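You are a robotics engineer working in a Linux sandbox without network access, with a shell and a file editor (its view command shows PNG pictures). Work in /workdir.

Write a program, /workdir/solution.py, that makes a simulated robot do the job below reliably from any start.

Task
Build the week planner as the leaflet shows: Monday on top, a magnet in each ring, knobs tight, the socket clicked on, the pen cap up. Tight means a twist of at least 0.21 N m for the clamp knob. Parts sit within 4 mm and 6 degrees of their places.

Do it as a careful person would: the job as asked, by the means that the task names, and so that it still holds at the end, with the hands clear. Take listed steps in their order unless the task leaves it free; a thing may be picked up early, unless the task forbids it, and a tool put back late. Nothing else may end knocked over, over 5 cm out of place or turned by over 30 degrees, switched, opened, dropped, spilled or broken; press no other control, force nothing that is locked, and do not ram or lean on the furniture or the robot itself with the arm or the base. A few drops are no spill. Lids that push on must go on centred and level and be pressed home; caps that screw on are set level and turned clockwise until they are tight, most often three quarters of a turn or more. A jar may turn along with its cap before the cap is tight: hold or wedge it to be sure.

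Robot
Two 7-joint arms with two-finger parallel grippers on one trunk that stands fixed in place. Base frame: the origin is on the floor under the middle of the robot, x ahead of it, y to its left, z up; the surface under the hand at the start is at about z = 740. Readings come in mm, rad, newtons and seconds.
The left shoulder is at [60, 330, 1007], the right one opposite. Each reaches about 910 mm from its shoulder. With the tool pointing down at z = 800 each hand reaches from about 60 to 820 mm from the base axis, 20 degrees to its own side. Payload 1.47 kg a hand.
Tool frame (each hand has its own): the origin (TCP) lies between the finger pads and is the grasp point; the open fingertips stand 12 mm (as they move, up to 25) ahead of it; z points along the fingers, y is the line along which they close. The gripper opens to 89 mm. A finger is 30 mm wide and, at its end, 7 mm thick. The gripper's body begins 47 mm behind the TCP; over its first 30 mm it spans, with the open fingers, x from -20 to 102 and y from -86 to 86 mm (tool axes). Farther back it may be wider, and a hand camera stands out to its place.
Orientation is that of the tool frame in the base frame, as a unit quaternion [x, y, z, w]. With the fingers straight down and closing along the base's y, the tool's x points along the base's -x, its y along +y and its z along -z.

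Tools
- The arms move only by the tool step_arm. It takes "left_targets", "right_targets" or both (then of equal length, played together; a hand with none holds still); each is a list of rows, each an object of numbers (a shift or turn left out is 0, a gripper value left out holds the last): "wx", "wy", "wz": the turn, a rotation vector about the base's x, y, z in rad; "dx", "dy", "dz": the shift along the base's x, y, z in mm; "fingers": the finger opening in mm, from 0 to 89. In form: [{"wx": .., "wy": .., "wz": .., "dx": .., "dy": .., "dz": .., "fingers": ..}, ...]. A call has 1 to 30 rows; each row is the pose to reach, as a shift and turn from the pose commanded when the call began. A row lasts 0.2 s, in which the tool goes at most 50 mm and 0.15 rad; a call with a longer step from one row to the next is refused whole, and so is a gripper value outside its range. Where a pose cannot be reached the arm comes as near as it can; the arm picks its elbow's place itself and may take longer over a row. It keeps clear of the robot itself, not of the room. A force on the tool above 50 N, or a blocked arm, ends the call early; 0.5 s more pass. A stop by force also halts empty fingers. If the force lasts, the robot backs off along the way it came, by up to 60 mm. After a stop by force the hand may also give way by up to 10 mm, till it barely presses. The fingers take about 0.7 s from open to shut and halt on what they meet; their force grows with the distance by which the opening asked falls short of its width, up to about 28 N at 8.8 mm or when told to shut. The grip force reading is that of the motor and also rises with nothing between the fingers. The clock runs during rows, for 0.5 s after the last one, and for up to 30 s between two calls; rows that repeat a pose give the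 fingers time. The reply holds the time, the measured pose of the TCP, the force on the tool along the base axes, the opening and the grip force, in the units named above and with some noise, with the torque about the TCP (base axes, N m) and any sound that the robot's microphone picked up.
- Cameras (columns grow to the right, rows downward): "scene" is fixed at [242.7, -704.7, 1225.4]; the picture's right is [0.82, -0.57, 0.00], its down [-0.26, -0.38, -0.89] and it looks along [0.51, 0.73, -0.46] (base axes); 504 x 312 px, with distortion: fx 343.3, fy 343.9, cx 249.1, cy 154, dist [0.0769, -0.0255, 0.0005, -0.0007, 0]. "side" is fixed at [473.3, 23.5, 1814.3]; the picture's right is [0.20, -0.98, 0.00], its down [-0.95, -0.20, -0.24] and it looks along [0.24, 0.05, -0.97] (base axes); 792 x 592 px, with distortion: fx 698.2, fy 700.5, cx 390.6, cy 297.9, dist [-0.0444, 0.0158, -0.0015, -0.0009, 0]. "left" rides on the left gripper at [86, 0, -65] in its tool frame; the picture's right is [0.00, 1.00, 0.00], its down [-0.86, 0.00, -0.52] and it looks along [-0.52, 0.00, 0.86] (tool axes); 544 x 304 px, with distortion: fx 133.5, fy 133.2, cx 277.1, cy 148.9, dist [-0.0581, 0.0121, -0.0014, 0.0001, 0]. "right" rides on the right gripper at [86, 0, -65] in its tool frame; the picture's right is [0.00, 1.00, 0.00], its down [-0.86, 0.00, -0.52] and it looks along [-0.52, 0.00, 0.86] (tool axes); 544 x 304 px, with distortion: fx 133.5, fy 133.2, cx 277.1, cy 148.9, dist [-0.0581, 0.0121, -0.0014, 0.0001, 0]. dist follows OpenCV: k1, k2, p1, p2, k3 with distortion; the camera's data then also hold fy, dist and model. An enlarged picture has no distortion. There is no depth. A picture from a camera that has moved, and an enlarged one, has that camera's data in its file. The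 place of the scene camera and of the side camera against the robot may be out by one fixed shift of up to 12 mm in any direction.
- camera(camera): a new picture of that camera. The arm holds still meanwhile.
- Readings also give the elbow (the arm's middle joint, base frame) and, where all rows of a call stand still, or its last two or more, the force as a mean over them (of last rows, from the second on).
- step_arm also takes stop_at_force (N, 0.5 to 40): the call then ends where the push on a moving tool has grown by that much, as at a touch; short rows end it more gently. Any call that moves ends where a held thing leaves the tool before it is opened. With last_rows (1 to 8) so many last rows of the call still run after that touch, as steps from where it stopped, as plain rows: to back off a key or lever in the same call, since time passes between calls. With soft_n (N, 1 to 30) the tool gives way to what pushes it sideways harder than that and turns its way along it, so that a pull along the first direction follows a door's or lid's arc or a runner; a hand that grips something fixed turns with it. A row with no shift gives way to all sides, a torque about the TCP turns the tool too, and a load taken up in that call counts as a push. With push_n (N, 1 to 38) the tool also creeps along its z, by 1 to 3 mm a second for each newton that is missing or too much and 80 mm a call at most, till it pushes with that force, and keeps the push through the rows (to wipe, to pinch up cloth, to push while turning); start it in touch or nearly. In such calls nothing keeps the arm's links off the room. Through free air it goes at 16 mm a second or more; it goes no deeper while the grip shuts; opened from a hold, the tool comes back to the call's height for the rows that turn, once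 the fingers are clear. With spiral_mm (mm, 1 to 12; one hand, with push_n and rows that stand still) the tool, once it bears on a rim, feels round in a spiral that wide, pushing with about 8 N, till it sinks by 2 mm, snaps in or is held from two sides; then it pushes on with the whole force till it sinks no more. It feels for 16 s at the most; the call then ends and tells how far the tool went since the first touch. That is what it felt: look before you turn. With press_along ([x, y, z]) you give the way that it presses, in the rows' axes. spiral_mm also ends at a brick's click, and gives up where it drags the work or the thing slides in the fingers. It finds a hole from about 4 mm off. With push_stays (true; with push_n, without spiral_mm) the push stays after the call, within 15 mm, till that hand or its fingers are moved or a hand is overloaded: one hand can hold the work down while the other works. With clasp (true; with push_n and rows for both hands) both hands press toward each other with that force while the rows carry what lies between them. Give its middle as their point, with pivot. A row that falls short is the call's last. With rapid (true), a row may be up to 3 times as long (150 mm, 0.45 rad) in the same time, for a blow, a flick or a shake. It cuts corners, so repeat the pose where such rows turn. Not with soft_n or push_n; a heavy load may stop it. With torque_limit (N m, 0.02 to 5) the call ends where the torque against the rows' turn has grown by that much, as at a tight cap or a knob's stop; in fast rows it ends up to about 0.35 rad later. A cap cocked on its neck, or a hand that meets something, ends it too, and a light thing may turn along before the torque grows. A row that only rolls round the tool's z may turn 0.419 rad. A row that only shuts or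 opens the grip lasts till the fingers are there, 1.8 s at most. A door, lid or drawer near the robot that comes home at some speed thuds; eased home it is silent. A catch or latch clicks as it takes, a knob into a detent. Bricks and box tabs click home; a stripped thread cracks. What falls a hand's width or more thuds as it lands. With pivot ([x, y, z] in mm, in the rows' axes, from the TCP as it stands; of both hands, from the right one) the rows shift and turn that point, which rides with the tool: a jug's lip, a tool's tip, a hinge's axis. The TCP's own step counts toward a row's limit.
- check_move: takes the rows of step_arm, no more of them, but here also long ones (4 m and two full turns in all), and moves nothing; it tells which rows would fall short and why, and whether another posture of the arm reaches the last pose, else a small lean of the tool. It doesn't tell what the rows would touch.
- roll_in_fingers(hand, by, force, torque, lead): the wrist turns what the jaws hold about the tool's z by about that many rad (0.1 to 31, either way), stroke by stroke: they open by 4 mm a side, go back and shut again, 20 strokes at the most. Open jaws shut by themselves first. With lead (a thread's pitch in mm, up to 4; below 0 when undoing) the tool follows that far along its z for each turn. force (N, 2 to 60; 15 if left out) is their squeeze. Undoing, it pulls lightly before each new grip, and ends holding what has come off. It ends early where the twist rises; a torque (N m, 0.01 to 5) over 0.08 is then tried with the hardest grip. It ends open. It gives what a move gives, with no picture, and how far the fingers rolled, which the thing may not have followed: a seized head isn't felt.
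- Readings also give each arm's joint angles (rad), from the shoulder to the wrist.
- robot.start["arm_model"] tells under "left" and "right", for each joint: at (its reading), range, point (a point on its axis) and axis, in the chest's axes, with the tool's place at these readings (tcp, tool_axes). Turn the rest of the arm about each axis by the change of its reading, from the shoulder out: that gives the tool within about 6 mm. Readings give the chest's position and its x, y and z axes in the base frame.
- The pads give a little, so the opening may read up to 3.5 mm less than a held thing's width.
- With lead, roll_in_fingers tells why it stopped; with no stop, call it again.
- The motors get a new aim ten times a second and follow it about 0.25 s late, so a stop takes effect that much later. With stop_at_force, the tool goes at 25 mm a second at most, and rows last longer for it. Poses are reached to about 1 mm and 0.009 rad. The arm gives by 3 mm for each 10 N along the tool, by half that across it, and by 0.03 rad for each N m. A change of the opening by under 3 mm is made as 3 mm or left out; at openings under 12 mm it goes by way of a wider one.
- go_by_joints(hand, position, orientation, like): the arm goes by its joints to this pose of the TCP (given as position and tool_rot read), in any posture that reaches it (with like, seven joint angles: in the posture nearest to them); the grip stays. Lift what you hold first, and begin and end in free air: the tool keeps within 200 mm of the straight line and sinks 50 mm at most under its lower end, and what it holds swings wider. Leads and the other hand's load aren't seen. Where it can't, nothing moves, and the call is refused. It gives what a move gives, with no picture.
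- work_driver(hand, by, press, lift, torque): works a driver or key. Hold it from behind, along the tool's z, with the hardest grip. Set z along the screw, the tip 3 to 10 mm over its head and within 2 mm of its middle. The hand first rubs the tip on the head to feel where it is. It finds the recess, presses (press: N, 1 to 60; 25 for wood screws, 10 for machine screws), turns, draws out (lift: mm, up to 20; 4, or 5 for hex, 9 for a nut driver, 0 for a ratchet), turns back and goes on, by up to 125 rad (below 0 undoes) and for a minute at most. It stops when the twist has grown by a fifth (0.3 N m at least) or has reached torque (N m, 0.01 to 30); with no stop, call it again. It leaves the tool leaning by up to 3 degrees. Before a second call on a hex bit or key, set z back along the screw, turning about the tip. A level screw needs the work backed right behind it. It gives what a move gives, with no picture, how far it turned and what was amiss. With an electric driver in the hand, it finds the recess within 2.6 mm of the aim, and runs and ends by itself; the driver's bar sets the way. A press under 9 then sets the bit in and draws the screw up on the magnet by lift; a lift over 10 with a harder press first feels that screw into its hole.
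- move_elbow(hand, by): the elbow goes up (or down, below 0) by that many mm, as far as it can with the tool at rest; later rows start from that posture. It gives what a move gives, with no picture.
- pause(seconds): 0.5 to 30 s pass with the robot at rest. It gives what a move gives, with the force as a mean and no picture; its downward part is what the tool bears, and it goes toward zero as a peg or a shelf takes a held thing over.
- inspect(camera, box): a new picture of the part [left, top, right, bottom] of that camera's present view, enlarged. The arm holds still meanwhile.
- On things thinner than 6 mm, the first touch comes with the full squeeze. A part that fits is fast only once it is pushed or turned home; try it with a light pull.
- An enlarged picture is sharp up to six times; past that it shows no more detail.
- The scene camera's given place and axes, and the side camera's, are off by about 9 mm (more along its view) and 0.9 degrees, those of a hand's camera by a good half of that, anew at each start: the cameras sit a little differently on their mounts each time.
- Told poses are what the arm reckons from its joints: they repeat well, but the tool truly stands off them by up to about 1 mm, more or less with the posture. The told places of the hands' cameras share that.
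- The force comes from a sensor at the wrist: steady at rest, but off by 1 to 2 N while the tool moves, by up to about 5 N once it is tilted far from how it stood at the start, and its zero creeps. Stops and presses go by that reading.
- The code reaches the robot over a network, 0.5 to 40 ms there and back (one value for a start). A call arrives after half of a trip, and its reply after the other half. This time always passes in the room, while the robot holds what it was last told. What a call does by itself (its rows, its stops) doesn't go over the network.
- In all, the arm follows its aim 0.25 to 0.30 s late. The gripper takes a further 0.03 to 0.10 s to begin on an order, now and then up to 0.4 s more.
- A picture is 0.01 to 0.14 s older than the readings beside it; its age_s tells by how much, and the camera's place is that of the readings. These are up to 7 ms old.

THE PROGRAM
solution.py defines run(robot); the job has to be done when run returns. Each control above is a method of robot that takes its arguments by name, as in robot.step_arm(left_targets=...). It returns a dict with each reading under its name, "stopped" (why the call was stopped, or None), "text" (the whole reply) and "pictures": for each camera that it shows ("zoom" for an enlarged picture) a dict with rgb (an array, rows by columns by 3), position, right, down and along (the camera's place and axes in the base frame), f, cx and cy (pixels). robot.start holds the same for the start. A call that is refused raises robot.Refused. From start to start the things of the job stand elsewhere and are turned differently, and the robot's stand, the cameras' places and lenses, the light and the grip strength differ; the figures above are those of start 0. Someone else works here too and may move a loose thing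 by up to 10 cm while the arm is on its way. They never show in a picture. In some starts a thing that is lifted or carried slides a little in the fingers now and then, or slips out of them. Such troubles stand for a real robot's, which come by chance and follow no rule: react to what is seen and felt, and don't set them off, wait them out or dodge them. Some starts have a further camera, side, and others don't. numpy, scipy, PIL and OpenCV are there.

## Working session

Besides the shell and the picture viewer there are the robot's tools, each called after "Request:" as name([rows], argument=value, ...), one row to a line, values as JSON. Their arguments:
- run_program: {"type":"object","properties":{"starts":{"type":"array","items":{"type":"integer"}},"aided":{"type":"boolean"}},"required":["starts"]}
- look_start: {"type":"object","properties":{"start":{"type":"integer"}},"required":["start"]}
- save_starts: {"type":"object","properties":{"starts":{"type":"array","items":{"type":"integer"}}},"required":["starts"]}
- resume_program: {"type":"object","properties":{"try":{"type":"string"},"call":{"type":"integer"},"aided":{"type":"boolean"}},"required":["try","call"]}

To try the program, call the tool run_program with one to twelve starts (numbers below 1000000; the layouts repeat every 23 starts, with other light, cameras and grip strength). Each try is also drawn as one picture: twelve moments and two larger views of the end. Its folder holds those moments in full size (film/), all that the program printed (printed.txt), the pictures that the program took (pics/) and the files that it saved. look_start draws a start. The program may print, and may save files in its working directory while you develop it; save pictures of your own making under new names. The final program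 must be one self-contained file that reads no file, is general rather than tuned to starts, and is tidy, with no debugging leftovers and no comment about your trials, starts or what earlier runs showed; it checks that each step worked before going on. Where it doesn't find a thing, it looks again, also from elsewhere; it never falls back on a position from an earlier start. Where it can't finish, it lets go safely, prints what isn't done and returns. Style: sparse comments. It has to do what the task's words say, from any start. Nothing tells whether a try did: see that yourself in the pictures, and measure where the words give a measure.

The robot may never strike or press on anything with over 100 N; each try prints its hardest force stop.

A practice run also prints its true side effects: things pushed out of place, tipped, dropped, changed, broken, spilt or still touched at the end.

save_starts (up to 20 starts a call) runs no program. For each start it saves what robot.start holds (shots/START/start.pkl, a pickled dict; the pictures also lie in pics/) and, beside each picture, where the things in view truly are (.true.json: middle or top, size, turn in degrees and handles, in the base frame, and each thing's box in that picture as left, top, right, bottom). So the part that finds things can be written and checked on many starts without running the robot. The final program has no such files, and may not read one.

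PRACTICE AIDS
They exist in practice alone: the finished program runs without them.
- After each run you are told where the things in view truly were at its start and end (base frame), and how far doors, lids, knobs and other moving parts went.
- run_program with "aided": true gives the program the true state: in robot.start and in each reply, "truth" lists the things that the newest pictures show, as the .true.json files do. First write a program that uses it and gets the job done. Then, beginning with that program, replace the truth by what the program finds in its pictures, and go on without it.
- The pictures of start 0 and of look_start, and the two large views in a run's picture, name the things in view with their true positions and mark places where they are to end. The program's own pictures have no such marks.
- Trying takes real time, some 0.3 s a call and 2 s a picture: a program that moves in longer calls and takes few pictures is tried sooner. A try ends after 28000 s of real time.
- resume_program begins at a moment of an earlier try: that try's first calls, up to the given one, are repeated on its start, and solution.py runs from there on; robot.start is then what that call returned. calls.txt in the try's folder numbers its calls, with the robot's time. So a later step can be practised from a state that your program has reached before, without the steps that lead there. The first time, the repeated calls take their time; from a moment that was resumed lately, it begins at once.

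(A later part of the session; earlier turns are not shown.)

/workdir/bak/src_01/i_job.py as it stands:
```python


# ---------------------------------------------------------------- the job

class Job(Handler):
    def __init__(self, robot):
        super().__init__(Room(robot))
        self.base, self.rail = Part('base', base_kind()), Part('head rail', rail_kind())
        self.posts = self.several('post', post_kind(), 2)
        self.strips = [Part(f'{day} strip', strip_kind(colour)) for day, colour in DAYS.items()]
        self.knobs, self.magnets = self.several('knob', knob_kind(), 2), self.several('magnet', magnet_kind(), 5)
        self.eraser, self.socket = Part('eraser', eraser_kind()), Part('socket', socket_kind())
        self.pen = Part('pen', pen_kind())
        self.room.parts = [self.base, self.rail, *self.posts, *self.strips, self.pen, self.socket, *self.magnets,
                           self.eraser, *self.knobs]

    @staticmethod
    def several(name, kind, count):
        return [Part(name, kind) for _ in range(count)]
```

```bash
cd /workdir && cp -r src bak/src_06 && cat src/i_job.py
```

```text
# ---------------------------------------------------------------- the job

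KNOB_TORQUE, SOCKET_PRESS, MAGNET_SAG = 0.3, 40.0, 5.3
SIDES = (('right', 1), ('left', -1))


class Job(Handler):
    def __init__(self, robot):
        super().__init__(Room(robot))
        self.base, self.rail = Part('base', base_kind()), Part('head rail', rail_kind())
        self.posts = self.several('post', post_kind(), 2)
        self.strips = [Part(f'{day} strip', strip_kind(colour)) for day, colour in DAYS.items()]
        self.knobs, self.magnets = self.several('knob', knob_kind(), 2), self.several('magnet', magnet_kind(), 5)
        self.eraser, self.socket = Part('eraser', eraser_kind()), Part('socket', socket_kind())
        self.pen = Part('pen', pen_kind())
        self.rings = {}
        self.room.parts = [self.base, self.rail, *self.posts, *self.strips, self.pen, self.socket, *self.magnets,
                           self.eraser, *self.knobs]

    @staticmethod
    def several(name, kind, count):
        return [Part(name, kind) for _ in range(count)]

    def place_base(self):
        """Draws the base near and squares it, so that both hands reach all of the finished planner."""
        base = self.base
        small = [*self.magnets, *self.knobs, self.socket, self.eraser]
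        fixed = Boxes.join([self.room.boxes([base, *small]), self.room.fixtures['rack'], self.room.fixtures['leaflet']])
        zone = Boxes.spanning([(-140, 140), (-66, 60), (0, 40)])

        def in_the_way(T):
            return [part for part in small if part.pose is not None and zone.at(T).clearance(part.boxes) < 10]

        def cost(T):
            squeeze = 30 - base.shape.boxes.at(T).clearance(fixed)
            stretch = max(np.hypot(T[0, 3] - 40, abs(T[1, 3]) + 210) - 644, 0)
            return len(in_the_way(T)) + abs(T[0, 3] - 624) / 30 + abs(T[1, 3]) / 80 + (squeeze / 12) ** 2 + stretch

        goal = min((frame((x, y, TABLE), about(Z, -90)) for x in range(616, 641, 8) for y in range(-20, 130, 8)), key=cost)
        self.reserved = Boxes.spanning([(-150, 150), (-75, 200), (0, 40)]).at(goal)
        for part in in_the_way(goal):
            self.move_aside(part)
        spot = Spot([goal], 35 * Z)
        if not Planner(self.room, base).direct(self.here(base), spot):
            ways = [(base.centre[0] - 690) * np.array([-1, slope, 0]) for slope in (0, -0.2, 0.2, -0.4, 0.4)]
            way = max(ways, key=lambda way: min(base.boxes.at(frame(s * way)).clearance(fixed, 20) for s in (0.3, 0.6, 1)))
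            self.reserved = Boxes.join([self.reserved, zone.at(base.pose)])
            for part in in_the_way(shifted(base.pose, way)):
                self.move_aside(part)
            self.rake(way)
        self.set_down(base, self.bring(base, spot))

    def rake(self, way):
        """Drags the base nearer with the fingertips hooked behind its ridge."""
        base, opening = self.base, 60
        for pitch, arm in itertools.product((30, 40, 50), self.room.arms):
            R, behind = tool_axes(90, pitch), 45 + 13 * np.tan(np.radians(pitch))
            hook = frame((0, behind, RIDGE_TOP - 13) - R @ (-16, 0, fingertip(opening)), R)
            tool, obstacles = base.pose @ hook, arm.obstacles()
            poses = [shifted(tool, 50 * Z), tool, shifted(tool, way)]
            if gripper_boxes(opening).at(tool).clearance(obstacles) > 2 and len(arm.postures(poses, obstacles)[1]):
                self.make_way(arm.other, base.centre)
                arm.travel(poses[0], poses[1:], opening=opening)
                self.look_at(arm, base)
                if not arm.line(base.pose @ hook, 5, stop_at_force=6):
                    arm.shift(way, 8, stop_at_force=20)
                arm.shift(5 * base.pose[:3, 1])
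                arm.shift(50 * Z)
                base.put(shifted(base.pose, way))
                return self.survey()
        raise Trouble('the base is out of reach')

    def site(self, x, y, z, R=np.eye(3)):
        return self.base.pose @ frame((x, y, z), R)

    def fit_in(self, part, goal, depth, **options):
        if part.is_at(goal, 3):
            return part.put(part.pose, self.base)
        berth = self.insert(part, goal, depth, **options)
        self.let_go(part, berth, self.base)
        self.confirm(berth.arm.other, part)

    def stand_post(self, side):
        goal = self.site(side * HOLE_X, RIDGE_Y, POST_FOOT, about(Z, 90 + 90 * side))
        self.fit_in(self.nearest(self.posts, goal[:3, 3]), goal, RIDGE_TOP - POST_FOOT)

    def slide_strip(self, level):
        height = RIDGE_TOP + level * STRIP_HEIGHT
        self.fit_in(self.strips[level], self.site(0, RIDGE_Y, height), POST_FOOT + POST_BODY - height)

    def lay_rail(self):
        self.fit_in(self.rail, self.site(0, RIDGE_Y, POST_FOOT + POST_BODY), POST_LENGTH - POST_BODY)

    def screw_knob(self, side):
        """Sets a knob on its stud, centres the fingers on it and turns it till it is tight."""
        goal = self.site(side * STUD_X, RIDGE_Y, RAIL_TOP)
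        knob, depth = self.nearest(self.knobs, goal[:3, 3]), POST_FOOT + POST_LENGTH - RAIL_TOP
        berth = self.insert(knob, goal, depth, lambda hold: hold.tool[2, 2] < -0.999, slack=depth - 3.5)
        arm = berth.arm
        self.park(arm.other)
        knob.put(knob.pose, self.base)
        arm.grip(berth.opening)
        axis = Sighting(knob.kind, knob.pose, [self.view_of(arm, knob)], (1.5, 1.5, 0.3, 0.3, 0.3, 0)).pose[:2, 3]
        knob.put(berth.pose, self.base)
        for _ in range(9):
            centred = frame((*axis, goal[2, 3] + 5 + fingertip(30)), tool_axes(heading(arm.aim[:3, 0]), 0))
            arm.line(centred, 5, stop_at_force=8)
            reply = self.room.call('roll_in_fingers', hand=arm.hand, by=8.5, torque=KNOB_TORQUE, lead=1.25)['text']
            arm.aim = arm.pose
            if 'rose to the torque' in reply or 'shut on nothing' in reply:
                break
        self.let_go(knob, berth, self.base)
        if 'shut on nothing' in reply:
            knob.put(None)
            raise Trouble('the knob has fallen off')
        if 'rose to the torque' not in reply:
            raise DeadEnd('the knob does not get tight')
        self.confirm(arm, knob)

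    def nearest(self, parts, point):
        loose = [part for part in parts if part.pose is not None and not part.rides(self.base)]
        if not loose:
            raise Trouble(f'no {parts[0].name} is to be seen')
        return min(loose, key=lambda part: np.linalg.norm(part.centre - point))

    def find_rings(self):
        """Looks at the planner from the front for where the rings are printed."""
        arm, faces = self.room.left, [placed(strip.pose, strip.kind.inner[:20]) for strip in self.strips]
        self.make_way(arm.other, self.base.centre)
        self.watch(arm, np.vstack(faces), self.base.pose[:3, 1], self.strips)
        view = self.view_on_site(arm, None, np.vstack([grown(strip, strip.pose, 15) for strip in self.strips]))
        places = np.arange(-85, 85, 0.5)
        centres = np.array([[(x, -3, STRIP_HEIGHT / 2 + z) for x in places] for z in np.arange(-2, 2.1, 0.5)])
        for level, strip in enumerate(self.strips):
            def light(radius):
                points = placed(strip.pose, circle(radius, 0)[:, [0, 2, 1]] + centres.reshape(-1, 1, 3))
                return sample(view.image, view.project(points)).sum(2)

            contrast = np.percentile(np.minimum(light(10), light(14)) / light(12), 35, axis=1)
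            contrast = contrast.reshape(centres.shape[:2]).max(0) - 1
            x = places[contrast.argmax()]
            if contrast.max() < 0.02 + contrast[np.abs(places - x) > 4].max():
                raise Trouble(f'the ring on the {strip.name} is not to be seen')
            self.rings[level] = frame((x, -3, STRIP_HEIGHT / 2), about(X, 90))
        for level, strip in enumerate(self.strips):
            strip.shape.loop(placed(self.rings[level], circle(12, 0)), -Y).done()

    def stick_magnet(self, level):
        """Sets a magnet on its ring with the fingers at its sides, and slides it to the middle if it settles off it."""
        ring = self.strips[level].pose @ self.rings[level]
        magnet, out, around = self.nearest(self.magnets, ring[:3, 3]), ring[:3, 2], placed(ring, circle(70, 0))
        spot = Spot([ring @ spin for spin in magnet.kind.spins[6::12]], 35 * out, lambda hold: hold.tool[2, 2] < -0.8)
        berth = self.bring(magnet, spot)
        arm, seated = berth.arm, berth.pose @ inverse(magnet.offset)
        self.view_on_site(arm, magnet, around, 0.35)
        rest = arm.weigh()[0]
        arm.line(shifted(seated, 8 * out), 8, stop_at_force=3)
        for allowed in (2.7, 2.7, 3.0, 3.3, 3.6, 4.0):
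            self.press_on(arm, seated, out, rest)
            magnet.put(berth.pose, self.base)
            arm.grip(berth.opening)
            views = [self.view_on_site(arm, magnet, around, 0)]
            sighting = Sighting(magnet.kind, ring, views, (4, 4, 0.7, 0.5, 0.5, 0), ring[:3, :3])
            seen, miss = sighting.quality > 0.12, ring[:3, :2] @ placed(inverse(ring), sighting.pose[:3, 3])[:2]
            if seen and np.linalg.norm(miss) < allowed:
                return arm.line(backed(arm.aim), 20)
            arm.slide(shifted(seated, miss * seen), out, 5)
            arm.grip(4)
            if arm.width < 10:
                self.let_go(magnet, berth)
                magnet.put(None)
                raise Trouble('the magnet has fallen off')
        self.let_go(magnet, berth, self.base)
        raise DeadEnd('the magnet does not stay in its ring')

    @staticmethod
    def press_on(arm, seated, out, rest):
        """Touches the held magnet to its strip; one that does not cling yet sags when let go, and is set higher."""
        for rise in (0, MAGNET_SAG) * 2:
            arm.slide(shifted(seated, rise * Z), out, 1)
            arm.creep(-out, 1.2, 20, rest)
            clings = arm.creep(out, 1.0, 5, rest)
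            if clings == (rise == 0):
                break
        arm.creep(-out, 0 if clings else 1.2, 8, rest)

    def stow_eraser(self):
        self.fit_in(self.eraser, self.site(*POCKET, POCKET_FLOOR), PLATE_TOP - POCKET_FLOOR)

    def fit_socket(self):
        socket, goal, snaps = self.socket, self.site(*SOCKET_STUD, PLATE_TOP), self.room.snaps
        if not socket.is_at(goal, 8):
            berth = self.insert(socket, goal, 8, slack=7.3)
            if self.room.snaps == snaps and (socket.pose - goal)[2, 3] < 2:
                berth.arm.shift(berth.spot.lift, 8)
                socket.regrip(socket.pose @ socket.kind.lookalikes[1])
                raise Trouble('the socket is upside down')
            self.let_go(socket, berth, self.base)
        self.confirm(self.click_socket(), socket)

    def click_socket(self):
        """Presses the socket home with a fingertip on either side of its rim; tells which arm did."""
        top, opening, snaps = self.site(*SOCKET_STUD, SOCKET_TOP), 15, self.room.snaps
        for pitch, roll, arm in itertools.product((15, 25, 35), (0, 180), self.room.arms[::-1]):
            R = tool_axes(90, pitch) @ about(Z, roll)
            edge = np.array([16 if roll else -16, 0, fingertip(opening)])
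            tool, obstacles = top @ frame(-R @ edge, R), arm.obstacles([self.socket])
            poses = [backed(shifted(tool, 15 * Z), 40), shifted(tool, 15 * Z), shifted(tool, -10 * Z)]
            if gripper_boxes(opening).at(tool).clearance(obstacles) > 8 and len(arm.postures(poses, obstacles)[1]):
                break
        else:
            raise DeadEnd('no hand can press on the socket')
        self.make_way(arm.other, top[:3, 3])
        arm.travel(poses[0], poses[1:], opening=opening)
        arm.line(poses[1], 10)
        rest = arm.weigh()[0]
        arm.line(tool, 3, stop_at_force=4)
        for _ in range(45):
            force, height = arm.wrench[0] - rest, (arm.pose - tool)[2, 3]
            home = self.room.snaps > snaps or force[2] > SOCKET_PRESS and height < 1.5
            if home or force[2] > SOCKET_PRESS or height < -5:
                break
            arm.shift(np.r_[0.15 * force[:2], -1.5])
        arm.line(poses[1], 5)
        arm.line(poses[0])
        arm.grip(60)
        if height < -5:
            self.socket.put(None)
        if not home:
            raise Trouble('the socket has not clicked on')
        return arm

    def stand_pen(self):
        self.fit_in(self.pen, self.site(*SOCKET_STUD, PEN_FLOOR), SOCKET_TOP - PEN_FLOOR)

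    def steps(self):
        yield 'finding the parts', self.start
        yield 'placing the base', self.place_base
        yield from ((f'the {name} post', self.stand_post, side) for name, side in SIDES)
        yield from ((f'the {day} strip', self.slide_strip, level) for level, day in enumerate(DAYS))
        yield 'the head rail', self.lay_rail
        yield from ((f'the {name} knob', self.screw_knob, side) for name, side in SIDES)
        yield 'finding the rings', self.find_rings
        yield from ((f'the {day} magnet', self.stick_magnet, level) for level, day in reversed(list(enumerate(DAYS))))
        yield 'the eraser', self.stow_eraser
        yield 'the socket', self.fit_socket
        yield 'the pen', self.stand_pen


def run(robot):
    job = Job(robot)
    steps = list(job.steps())
    try:
        while steps:
            job.attempt(*steps[0][1:])
            steps.pop(0)
        print('The week planner is built.')
    except (Trouble, DeadEnd) as reason:
        print(f'Stopped, as {reason}. Not done: ' + ', '.join(name for name, *_ in steps) + '.')
    finally:
        job.stand_clear()
```

```bash
cd /workdir && cat src/h_handling.py
```

```text
# ---------------------------------------------------------------- looking, taking and setting down

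STATIONS = (('left', 600, 340), ('right', 610, -300), ('right', 600, 30))
SPARE_STATIONS = (('left', 520, 560), ('right', 520, -540), ('left', 540, 120), ('right', 690, -380))
WORK_AREA = (-600, 715)
TRIES = 6
ABOVE_RIM = 25.0
SEARCH = ((0, 0), (0, 1.8), (0, -1.8), (1.8, 0), (-1.8, 0), (0, 3.5), (0, -3.5), (3.5, 0), (-3.5, 0))
RELAY_POINTS = ((540, 0), (540, -200), (540, 200), (620, -480), (620, 520))


def grown(part, T, margin):
    low, high = part.shape.low - margin, part.shape.high + margin
    return placed(T, list(itertools.product(*zip(low, high))))


class Handler:
    """Keeps track of the parts and moves them about."""

    def __init__(self, room):
        self.room, self.edge, self.reserved = room, None, Boxes.join([])
        self.surveys, self.handled = 0, None

    def start(self):
        for arm in self.room.arms:
            for x, y in ((600, 330), (640, 470), (680, 200)):
                arm.travel(frame((x, y * arm.side, TABLE + 250), tool_axes(0, 30)))
                if arm.calibrate() > 0.6:
                    break
            else:
                raise Trouble(f'the {arm.hand} camera does not show its fingers clearly')
            view = arm.picture()
            ground = np.array([(x, y, TABLE) for x in range(520, 860, 8) for y in range(-560, 560, 8)])
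            arm.white = np.median(view.values(view.image, ground[view.sees(ground)]), 0) / TABLE_COLOUR
        self.survey()

    def overview(self, stations):
        views = []
        for hand, x, y in stations:
            arm, y = getattr(self.room, hand), y + (0, 0, 50, -50)[self.surveys % 4]
            try:
                self.make_way(arm.other, np.array([x, y, TABLE + 280]))
                arm.travel(frame((x, y, TABLE + 280), tool_axes(0, 30)), opening=89)
            except Trouble:
                continue
            tall = self.room.boxes([part for part in self.room.parts if part.carrier is None])
            for near, far in ((x - 110, x + 220), (x + 190, x + 520)):
                view = arm.picture([(near, y - 290, TABLE), (far, y + 290, TABLE)])
                views.append(view.block(Boxes.join([view.blockers, tall])))
        return views

    def survey(self):
        """Finds the loose parts that are not where they were, from further stations if need be."""
        views = self.overview(STATIONS)
        if self.edge is None:
            chart = Map(views)
            self.edge = chart.table_edge()
            self.room.fixtures.update(leaflet=chart.leaflet(), rack=chart.rack(self.edge))
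        loose = [part for part in self.room.parts if part.carrier is None]
        former = {part: part.pose for part in loose}
        for part in loose:
            if part is self.handled or part.pose is not None and self.gone(part, views):
                part.put(None)
        if not self.identify(loose, former, views):
            self.identify(loose, former, views + self.overview(SPARE_STATIONS))
        for part in loose:
            part.put(former[part] if part.pose is None else part.pose)
        self.surveys += 1

    def gone(self, part, views):
        sighting = self.sight(part.kind, part.pose, views)
        return sighting.fit.count > 10 and (sighting.quality < 0.25 or gap(sighting.pose, part.pose)[0] > 7)

    def identify(self, parts, former, views):
        """Looks for those of the parts whose places are unknown; tells whether all were found."""
        chart = Map(views)
        ground = np.stack(np.broadcast_arrays(chart.XS[:, None], chart.YS, TABLE + 1), -1)
        behind = self.room.fixtures['leaflet'].distances(ground.reshape(-1, 3)).min(0, initial=99) < 1
        allowed = ~behind.reshape(ground.shape[:2]) & (ground[..., 0] > self.edge) & (np.abs(ground[..., 1]) < 700)
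        for kind in dict.fromkeys(part.kind for part in parts if part.pose is None):
            alike = [part for part in self.room.parts if part.kind is kind]
            guesses = [guess for up in kind.ups for guess in chart.guesses(kind, up, allowed, len(alike) + 2)]
            fallen = [(merit - 0.1, pose) for merit, T in guesses * (self.surveys > 0) for pose in self.propped(kind, T, views)]
            guesses = [(merit, self.supported(kind, T)) for merit, T in guesses]
            sightings = [(merit, self.sight(kind, T, views)) for merit, T in guesses]
            sightings += [(merit, self.sight(kind, T, views, (5, 5, 1.5, 2, 2, 4))) for merit, T in fallen]
            for merit, sighting in sorted(sightings, key=lambda s: -s[0] / 2 - s[1].quality):
                part = next((part for part in alike if part.pose is None), None)
                free = self.room.boxes().clearance(kind.shape.boxes.at(sighting.pose)) > -5
                if part and free and merit / 2 + sighting.quality > 0.53:
                    likely = frame(R=about(Z, -90)) if former[part] is None else former[part]
                    pose = min((sighting.pose @ flip for flip in kind.lookalikes), key=lambda T: gap(T, likely)[1])
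                    sigma = (4, 4, 0.3, 0, 0, 2)
                    part.put(Sighting(kind, pose, sighting.views, sigma).best_lookalike(sigma).pose)
        return all(part.pose is not None for part in parts)

    def supported(self, kind, T):
        """A pose on the table, raised if the part lies in the rack or in its cradle."""
        foot = np.r_[placed(T, kind.shape.middle)[:2], TABLE]
        in_rack = self.room.fixtures['rack'].distances(foot[None]).min(initial=9) < 1
        return shifted(T, max(in_rack * RACK_FLOOR, kind.cradle) * Z)

    def propped(self, kind, T, views):
        """Poses in which a part that seems to be at T would lie on low things, or lean on them."""
        things, centre = Boxes.join([self.room.boxes(), self.room.fixtures['rack']]), placed(T, kind.shape.middle)
        ray = min((view.eye - centre for view in views), key=np.linalg.norm)
        footprint, levels = (placed(T, kind.inner) - centre) * [1, 1, 0], np.arange(46)
        along = np.linalg.svd(footprint)[2][0]
        slopes = np.array([a * along + b * np.cross(Z, along) for a in np.linspace(-0.4, 0.4, 81) for b in (0, -0.25, 0.25, -0.5, 0.5)])
        poses = []
        for rise, points in itertools.product(range(6, 45, 6), (footprint, np.outer(footprint @ along, along))):
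            foot = np.r_[(centre + ray * rise / ray[2])[:2], TABLE]
            inside = things.distances(((foot + points)[:, None] + np.outer(levels, Z)).reshape(-1, 3)).min(0, initial=9) < 0.5
            lifts = ((inside.reshape(len(points), -1) * levels).max(1) - slopes @ points.T).max(1)
            slope, lift = slopes[lifts.round(3).argmin()], lifts.min()
            pose = turned(shifted(T, (foot - centre) * [1, 1, 0]), turn(np.cross(slope, Z)), foot)
            pose = shifted(pose, lift * Z)
            if abs(lift - rise) < 4.5 and all(max(gap(pose, other)) > 3 for other in poses):
                poses.append(pose)
        return poses

    @staticmethod
    def sight(kind, T, views, sigma=(5, 5, 0.5, 0, 0, 4)):
        corners = placed(T, kind.shape.corners[::3])

        def sharpness(view):
            return view.sees(corners).mean() ** 3 * view.f / np.sum((view.eye - corners.mean(0)) ** 2)

        return Sighting(kind, T, sorted(views, key=sharpness)[-2:], sigma)

    def make_way(self, arm, point, distance=330):
        """Sends an idle arm off to its own side if it is near the point."""
        if not arm.load and (arm.body().distances(point[None]).min() < distance - 120 or arm.pose[1, 3] * arm.side < 200):
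            self.park(arm)

    def park(self, arm):
        places = ((430, 520, 270, 20), (480, 480, 320, 45), (520, 440, 300, 70))
        if not any(arm.reach(frame((x, y * arm.side, TABLE + z), tool_axes(0, pitch))) for x, y, z, pitch in places):
            raise Trouble(f'the {arm.hand} arm cannot get out of the way')

    def view_of(self, arm, part, margin=12, points=None):
        view = arm.picture(grown(part, part.pose, margin) if points is None else points)
        view.shade = 0.4
        return view.block(Boxes.join([view.blockers, self.room.boxes([part]), self.room.fixtures['rack']]))

    def look_at(self, arm, part):
        """Measures a part where it lies or is held; fails if it is no longer there."""
        view, kind, held = self.view_of(arm, part, 18), part.kind, isinstance(part.carrier, Arm)
        sigma = (1.5, 1.5, 1.5, 0.5, 0.5, 0.5) if held else (4, 4, 1, 0.2, 0.2, 3)
        sighting = Sighting(kind, part.pose, [view], sigma).or_slid(sigma)
        if held and sighting.quality < 0.45:
            return
        if sighting.quality < 0.3:
            raise Trouble(f'the {part.name} is not where it was')
        doubtful = sighting.marks and sighting.mismatch > 0.3
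        best = sighting.best_lookalike(np.array(sigma) / 2, 0.15) if doubtful else sighting
        sunk = 0 if held else (part.centre - placed(best.pose, part.shape.middle))[2]
        part.put(shifted(best.pose, sunk * Z), part.carrier)
        if best is not sighting:
            raise Trouble(f'the {part.name} lies another way round')

    def look_in_hand(self, arm, part):
        """Follows how the part slides in the fingers by comparing looks; fails if it has slipped out."""
        part.check_held()
        tool, views, kind = arm.pose, [self.view_of(arm, part)], part.kind
        grasp = tool[:3, :3], tool[:3, 3]
        if part.looks is None:
            sighting = Sighting(kind, part.pose, views, (1.5, 0.3, 0.7, 0.2, 0.4, 0.3), *grasp)
            across = tool[:3, 0] @ (placed(sighting.pose, part.shape.middle) - part.centre)
            part.put(shifted(part.pose, across * tool[:3, 0] * (not kind.slender)), arm)
            part.looks = inverse(tool) @ sighting.pose
            return
        former, wide = tool @ part.looks, (3, 0.2, 3, 0.2, 3, 0.2)
        same = Sighting(kind, former, views, (0.5, 0.2, 0.5, 0.2, 0.3, 0.2), *grasp)
        moved = Sighting(kind, former, views, wide, *grasp).or_slid(wide)
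        if moved.quality > max(same.quality + 0.15, 0.3):
            part.regrip(moved.pose @ inverse(former) @ part.pose)
            part.looks = inverse(tool) @ moved.pose

    def watch(self, arm, points, line, skip, avoid=()):
        """Takes a free hand to where its camera sees the points, as nearly along the line as may be."""
        centre, distance = (points.min(0) + points.max(0)) / 2, 150 + 0.35 * np.linalg.norm(np.ptp(points, axis=0))
        screens = Boxes.join([arm.other.body(), self.room.boxes(skip)])
        obstacles, hand, stands = Boxes.join([arm.obstacles(), *avoid]), gripper_boxes(89), []
        for yaw, dip, lean, far in itertools.product(range(-100, 101, 20), (12, 27, 45), (15, 35), (1, 1.3)):
            sight, R = about(Z, yaw) @ about(Y, dip) @ X, tool_axes(yaw, 121 - dip - lean)
            T = frame(centre - far * distance * sight - R @ arm.mount[:3, 3], R)
            cost = far / 3 + yaw * arm.side / 900 + max(TABLE + 120 - T[2, 3], 0) / 150
            stands.append((cost - abs(sight @ line) - 1.5 * arm.sees_from(T, points, screens), T))
        fit = (T for _, T in sorted(stands, key=lambda stand: stand[0])
               if hand.at(T).clearance(obstacles) > 25 and arm.postures([T], obstacles, 10)[1].min(initial=99) < 5)
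        if not any(arm.reach(T, opening=89, avoid=avoid) for T in itertools.islice(fit, 6)):
            raise Trouble(f'the {arm.hand} hand has nowhere to watch from')

    def view_on_site(self, arm, part, points, least=0.48):
        """A view of the part whose camera pose is trued up by what it shows of the planner so far."""
        base, built = self.room.parts[0], Shape(2.5)
        for other in self.room.parts:
            if other is base or other.rides(base) and other is not part:
                built.include(other.shape, inverse(base.pose) @ other.pose)
        view = arm.picture(points)
        hands, view.shade = view.blockers, 0.4
        loose = self.room.boxes([other for other in self.room.parts if other is base or other.rides(base) and other is not part])
        fit = Fit([(built.done(), view.block(Boxes.join([hands, loose])))], base.pose, (2, 2, 2, 0.3, 0.3, 0.4), pivot=points.mean(0))
        if fit.score < least:
            raise Trouble('the base is not where it was')
        view.pose = base.pose @ inverse(fit.pose) @ view.pose
        return view.block(Boxes.join([hands, self.room.boxes([part])]))

    def line_up(self, part, seat):
        """Measures how a held part stands to the rim of its seat; the fingers hide so much of a short one that it takes both cameras."""
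        arm, kind, ends = part.carrier, part.kind, grown(part, seat, 20)
        tool, points = arm.pose, np.vstack([grown(part, part.pose, 15), ends, ends - 20 * Z])
        views = [self.view_on_site(arm.other, part, points)]
        if not kind.slender:
            with contextlib.suppress(Trouble):
                views.append(self.view_on_site(arm, part, points))
        sigma, grasp = (3, 0.5, 3, 0.3, 2, 0.3), (tool[:3, :3], tool[:3, 3])
        best = Sighting(kind, part.pose, views, sigma, *grasp).or_slid(sigma)
        for angle in (8, -8, 16, -16, 24, -24):
            if best.quality < 0.4:
                other = Sighting(kind, turned(part.pose, about(tool[:3, 1], angle), tool[:3, 3]), views, sigma, *grasp)
                best = other if other.quality > max(best.quality + 0.1, 0.4) else best
        if best.marks and best.mismatch > 0.3:
            best = best.best_lookalike(np.array(sigma) / 4, 0.15)
        change = gap(best.pose, part.pose)
        if best.quality > 0.3:
            part.regrip(best.pose)
            part.looks = None
        return best.quality <= 0.3 or change[0] < 8 and change[1] < 5

    def confirm(self, arm, part):
        """Checks that a part sits where it was put."""
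        sigma = (2, 2, 2, 1, 1, 1)
        sighting = Sighting(part.kind, part.pose, [self.view_on_site(arm, part, grown(part, part.pose, 30))], sigma)
        if sighting.quality < 0.25 or np.linalg.norm(placed(sighting.pose, part.shape.middle) - part.centre) > 4:
            part.put(part.pose)
            raise Trouble(f'the {part.name} is not in its place')

    def take(self, part, leg):
        berth, giver, self.handled = leg.take, part.carrier, part
        arm, hold = berth.arm, berth.hold
        if not isinstance(giver, Arm):
            part.put(berth.pose, giver)
            self.make_way(arm.other, part.centre)
        tool = part.pose @ berth.grasp
        arm.travel(backed(tool), [tool, shifted(tool, berth.spot.lift)], leg.like, berth.opening)
        self.look_at(arm, part)
        tool = part.pose @ berth.grasp
        if arm.line(backed(tool, 35)) or arm.line(tool, 5, stop_at_force=8):
            arm.line(backed(tool))
            raise Trouble(f'something is in the way of the {part.name}')
        arm.grip(max(hold.width - 12, 0))
        if not hold.fits(arm.width) or arm.width > hold.width + 2.5:
            arm.grip(berth.opening)
            arm.line(backed(tool))
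            raise Trouble(f'the {part.name} is not between the fingers')
        part.put(arm.pose @ inverse(hold.tool), arm)
        part.hold, part.looks = hold, None
        self.look_in_hand(arm, part)
        if isinstance(giver, Arm):
            giver.grip(min(giver.width + 16, 89))
            giver.line(backed(giver.aim))
            self.park(giver)
        else:
            arm.shift(berth.spot.lift, 15)
        self.look_in_hand(arm, part)

    def carry(self, part, berth):
        """Brings the held part to where its straight way into the spot begins."""
        arm = berth.arm
        tool = berth.pose @ inverse(part.offset)
        self.make_way(arm.other, tool[:3, 3])
        arm.travel(shifted(tool, berth.spot.lift), [tool, berth.spot.way_out(tool)])
        self.look_in_hand(arm, part)

    def bring(self, part, goal):
        """Carries the part to just before the goal, changing the hold on the way if need be."""
        if part.pose is None:
            raise Trouble(f'the {part.name} is not to be seen')
        if isinstance(part.carrier, Arm):
            berth = Planner(self.room, part).berth(part.carrier, part.hold, goal)
            if berth:
                self.carry(part, berth)
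                return berth
            self.put_away(part.carrier, part)
        for _ in range(4):
            planner, start = Planner(self.room, part), self.here(part)
            legs = planner.direct(start, goal)
            if not legs and part.kind.slender:
                legs = planner.handover(start, goal)
            if legs:
                for leg in legs:
                    self.take(part, leg)
                    self.carry(part, leg.leave)
                return legs[-1].leave
            if not planner.berths(start, 1):
                self.clear_round(part)
                continue
            yaws = (0, 90, 180, 270)[:1 if part.kind.round and part.pose[2, 2] > 0.9 else 4]
            legs = planner.relay(start, self.free_spots(part, RELAY_POINTS, part.kind.ups, yaws), goal)
            if not legs and part.pose[2, 2] < -0.9:
                on_side = self.free_spots(part, RELAY_POINTS, part.kind.ups[1:], yaws)
                legs = next(filter(None, (planner.direct(start, stop) for stop in on_side)), [])
            if not legs:
                break
            self.take(part, legs[0])
            self.carry(part, legs[0].leave)
            self.set_down(part, legs[0].leave)
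        raise Trouble(f'there is no way to bring the {part.name} to its place')

    def attempt(self, step, *arguments):
        """Runs a step; after a mishap it frees the hands, looks round again and repeats it."""
        for _ in range(TRIES - 1):
            try:
                return step(*arguments)
            except Trouble:
                self.recover()
        return step(*arguments)

    def recover(self):
        for arm in self.room.arms:
            self.free_hand(arm)
        self.survey()

    def free_hand(self, arm):
        """Puts down what the hand holds and draws it back from whatever is near."""
        for part in [part for part in self.room.parts if part.carrier is arm]:
            self.put_away(arm, part)
        if arm.hand_boxes().at(arm.pose).clearance(arm.obstacles()) < 8:
            arm.line(backed(arm.aim), 10, stop_at_force=10)

    def stand_clear(self):
        for step, arm in itertools.product((self.free_hand, self.park), self.room.arms):
            with contextlib.suppress(Trouble):
                step(arm)

    def put_away(self, arm, part):
        """Sets a held part down wherever its hold allows."""
        if not part.hold.fits(arm.width):
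            return part.put(None)
        planner, kind = Planner(self.room, part), part.kind
        near = [np.clip(part.centre[:2], (0, -450), (620, 450)), *RELAY_POINTS]
        for spot in self.free_spots(part, near, kind.ups, (0, 90, 45, 135)):
            for poses in (spot.poses, [T @ flip for T in spot.poses for flip in kind.lookalikes]):
                berth = planner.berth(arm, part.hold, Spot(poses))
                if berth:
                    self.carry(part, berth)
                    return self.set_down(part, berth)
        raise Trouble(f'there is no room to put the {part.name} down')

    def insert(self, part, goal, depth, suits=lambda hold: True, press=5.0, slack=3.0):
        """Brings a part over a seat of this depth and lowers it in; where it catches on the rim, it tries round about."""
        spot, offsets = Spot([goal @ spin for spin in part.kind.spins], (depth + ABOVE_RIM) * Z, suits), list(SEARCH)
        for _ in range(3):
            berth = self.bring(part, spot)
            arm, goal, rim = berth.arm, berth.pose, shifted(berth.pose, depth * Z)
            lowered = arm.body().at(frame(-spot.lift))
            points = np.vstack([placed(T, part.kind.inner[:30]) for T in (part.pose, rim, goal)])
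            line = arm.pose[:3, 1] * (1 if part.kind.slender else 0.2)
            self.watch(arm.other, points, line, [part], [lowered, lowered.at(frame(-HOVER * arm.pose[:3, 2]))])
            aside = unit(np.cross(Z, arm.pose[:3, 1]))
            while offsets and self.line_up(part, rim):
                across, along = offsets.pop(0)
                if self.lower(part, shifted(goal, across * aside + along * np.cross(aside, Z)), depth, press) < slack:
                    return berth
                arm.shift((goal[2, 3] - part.pose[2, 3]) * Z + spot.lift, 8)
                part.check_held()
            if not offsets:
                break
        raise Trouble(f'the {part.name} does not go in')

    @staticmethod
    def lower(part, goal, depth, press):
        """Moves a held part to its seat in small steps, giving way sideways, till it bears; tells what is left to go."""
        arm, tool, up = part.carrier, goal @ inverse(part.offset), goal[:3, 2]
        arm.line(shifted(tool, (depth + ABOVE_RIM) * up), 10)
        rest, height, nudges = arm.weigh(), depth + 3, 0
        arm.line(shifted(tool, (depth + 4) * up), 5, stop_at_force=5)
        while height > -6:
            stopped = arm.line(shifted(tool, height * up), 4, stop_at_force=press + 3)
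            force, torque = arm.wrench - rest
            push, reached = force @ up, (part.pose - goal)[:3, 3] @ up
            side = force - push * up
            if reached > 4.5 and (stopped or push > 3.5 or abs(torque @ tool[:3, 1]) > 0.25 and push > 1.2):
                if np.linalg.norm(side) < 0.5 or nudges == 4:
                    break
                tool, height, nudges = shifted(tool, 0.8 * unit(side)), reached - 0.3, nudges + 1
            elif stopped or push > press:
                break
            else:
                tool = shifted(tool, 0.2 * (side - np.clip(side, -0.6, 0.6)))
                height -= 1 if height > depth - 6 or height < 4.5 else min(height - 4, 10)
        return (part.pose - goal)[:3, 3] @ up

    def clear_round(self, part):
        """Drags a flat part into the open, or moves aside the neighbour that keeps the fingers off a part."""
        if np.ptp(placed(part.pose, part.shape.corners)[:, 2]) < 10 and self.drag(part):
            return
        loose = [other for other in self.room.parts[1:] if other.carrier is None and other.pose is not None]
        for other in sorted(loose, key=lambda p: p.boxes.clearance(part.boxes, 99))[:4]:
            if other is not part and Planner(self.room, part, [other]).berths(self.here(part), 1):
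                return self.move_aside(other, part.boxes)
        raise Trouble(f'the {part.name} is out of reach')

    def drag_ways(self, part):
        """Ways into the open for a flat part, first along its length and then nearer: the corner and the end."""
        fixtures, along = self.room.fixtures, part.pose[:3, :3] @ part.kind.long
        others = Boxes.join([fixtures['rack'], fixtures['leaflet'], self.room.boxes([part])])
        least, planner = min(part.boxes.clearance(others), 6) - 1.5, Planner(self.room, part)
        ways = itertools.product(range(-300, 301, 20), range(-40, 200, 20))
        for slide, pull in sorted(ways, key=lambda way: np.abs(way).sum()):
            corner, end = slide * along, slide * along - pull * X
            offsets = [*np.linspace(0 * X, corner, 12), *np.linspace(corner, end, 6)]
            if (self.on_table(part, shifted(part.pose, end)) and part.boxes.at(frame(end)).clearance(others) > 15
                    and all(part.boxes.at(frame(offset)).clearance(others) > least for offset in offsets)
                    and planner.berths(Spot([shifted(part.pose, end + 20 * X)]), 1)):
                yield corner, end, offsets

    def drag(self, part):
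        """Slides a flat part into the open with two fingertips pressed on its top; tells whether there was a way."""
        start, along, opening = part.pose, part.pose[:3, :3] @ part.kind.long, 70
        top = np.r_[part.centre[:2], placed(start, part.shape.corners)[:, 2].max()]
        ahead = heading(np.cross(along, Z)) % 180
        for corner, end, offsets in itertools.islice(self.drag_ways(part), 12):
            for pitch, yaw, arm in itertools.product((15, 30), (ahead, ahead - 180), self.room.arms):
                R = tool_axes(yaw, pitch)
                tool, obstacles = frame(top - R @ (-16, 0, fingertip(opening)), R), arm.obstacles([part])
                poses = [shifted(tool, offset) for offset in (50 * Z, 0 * Z, corner, end, end + 50 * Z)]
                room = min(gripper_boxes(opening).at(shifted(tool, offset)).clearance(obstacles) for offset in offsets)
                if room > 2 and len(arm.postures(poses, obstacles, 10)[1]):
                    self.make_way(arm.other, top)
                    arm.travel(poses[0], poses[1:], opening=opening)
                    self.look_at(arm, part)
                    tool = part.pose @ inverse(start) @ tool
                    arm.line(shifted(tool, 8 * Z))
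                    arm.line(shifted(tool, -5 * Z), 1, stop_at_force=7)
                    if not arm.shift(corner, 10):
                        arm.shift(end - corner, 10)
                    arm.shift(50 * Z)
                    part.put(shifted(part.pose, end))
                    self.look_at(arm, part)
                    return True
        return False

    def move_aside(self, part, away_from=None):
        planner, start = Planner(self.room, part), self.here(part)
        up = max(part.kind.ups, key=lambda v: abs(v @ part.pose[2, :3]))
        up = up * np.sign(up @ part.pose[2, :3])
        yaw = heading(part.pose[:3, :3] @ part.kind.resting(up)[0, :3])
        near = [np.clip(part.centre[:2], (0, -450), (620, 450)), *RELAY_POINTS]
        for spot in self.free_spots(part, near, [up], [yaw], away_from):
            for leg in planner.direct(start, spot):
                self.take(part, leg)
                self.carry(part, leg.leave)
                return self.set_down(part, leg.leave)
        raise Trouble(f'the {part.name} cannot be moved aside')

    def let_go(self, part, berth, carrier=None):
        arm = berth.arm
        part.put(berth.pose, carrier)
        arm.grip(berth.opening)
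        arm.line(berth.spot.way_out(arm.aim), 20)

    def set_down(self, part, berth):
        arm = berth.arm
        tool = berth.pose @ inverse(part.offset)
        arm.line(shifted(tool, 5 * Z), 15)
        arm.line(shifted(tool, -1.5 * Z), 1, stop_at_force=6)
        self.let_go(part, berth)
        self.look_at(arm, part)

    def free_spots(self, part, near, ups, yaws, away_from=None):
        """Clear places on the table, nearest first to each of the given points in turn."""
        taken = Boxes.join([self.room.boxes([part]), self.reserved, self.room.fixtures['leaflet'],
                            self.room.fixtures['rack'], away_from or self.reserved])
        grid = np.array([(x, y) for x in np.arange(self.edge + 40, 800, 20) for y in range(-560, 580, 20)])
        for (up, yaw), point in itertools.product(itertools.product(ups, yaws), near):
            for x, y in grid[np.argsort(np.linalg.norm(grid - point, axis=1))[:250]]:
                T = part.kind.resting(up, x, y, yaw)
                if self.on_table(part, T) and part.shape.boxes.at(T).clearance(taken) > 27:
                    yield Spot([T @ spin for spin in part.kind.spins])
                    break

    def on_table(self, part, T):
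        x, y, _ = placed(T, part.shape.corners).T
        return x.min() > self.edge + 22 and y.min() > WORK_AREA[0] and y.max() < WORK_AREA[1]

    def here(self, part):
        """The spot where a part lies, with a lift that takes it out of any seat."""
        others = self.room.boxes([other for other in self.room.parts if other is part or other.rides(part)])
        lift = next((z for z in range(45, 200, 15) if part.boxes.at(frame(z * Z)).clearance(others) > 1), 45)
        return Spot([part.pose @ spin for spin in part.kind.spins], (lift + 10 * (lift > 45)) * Z, loose=True)
```

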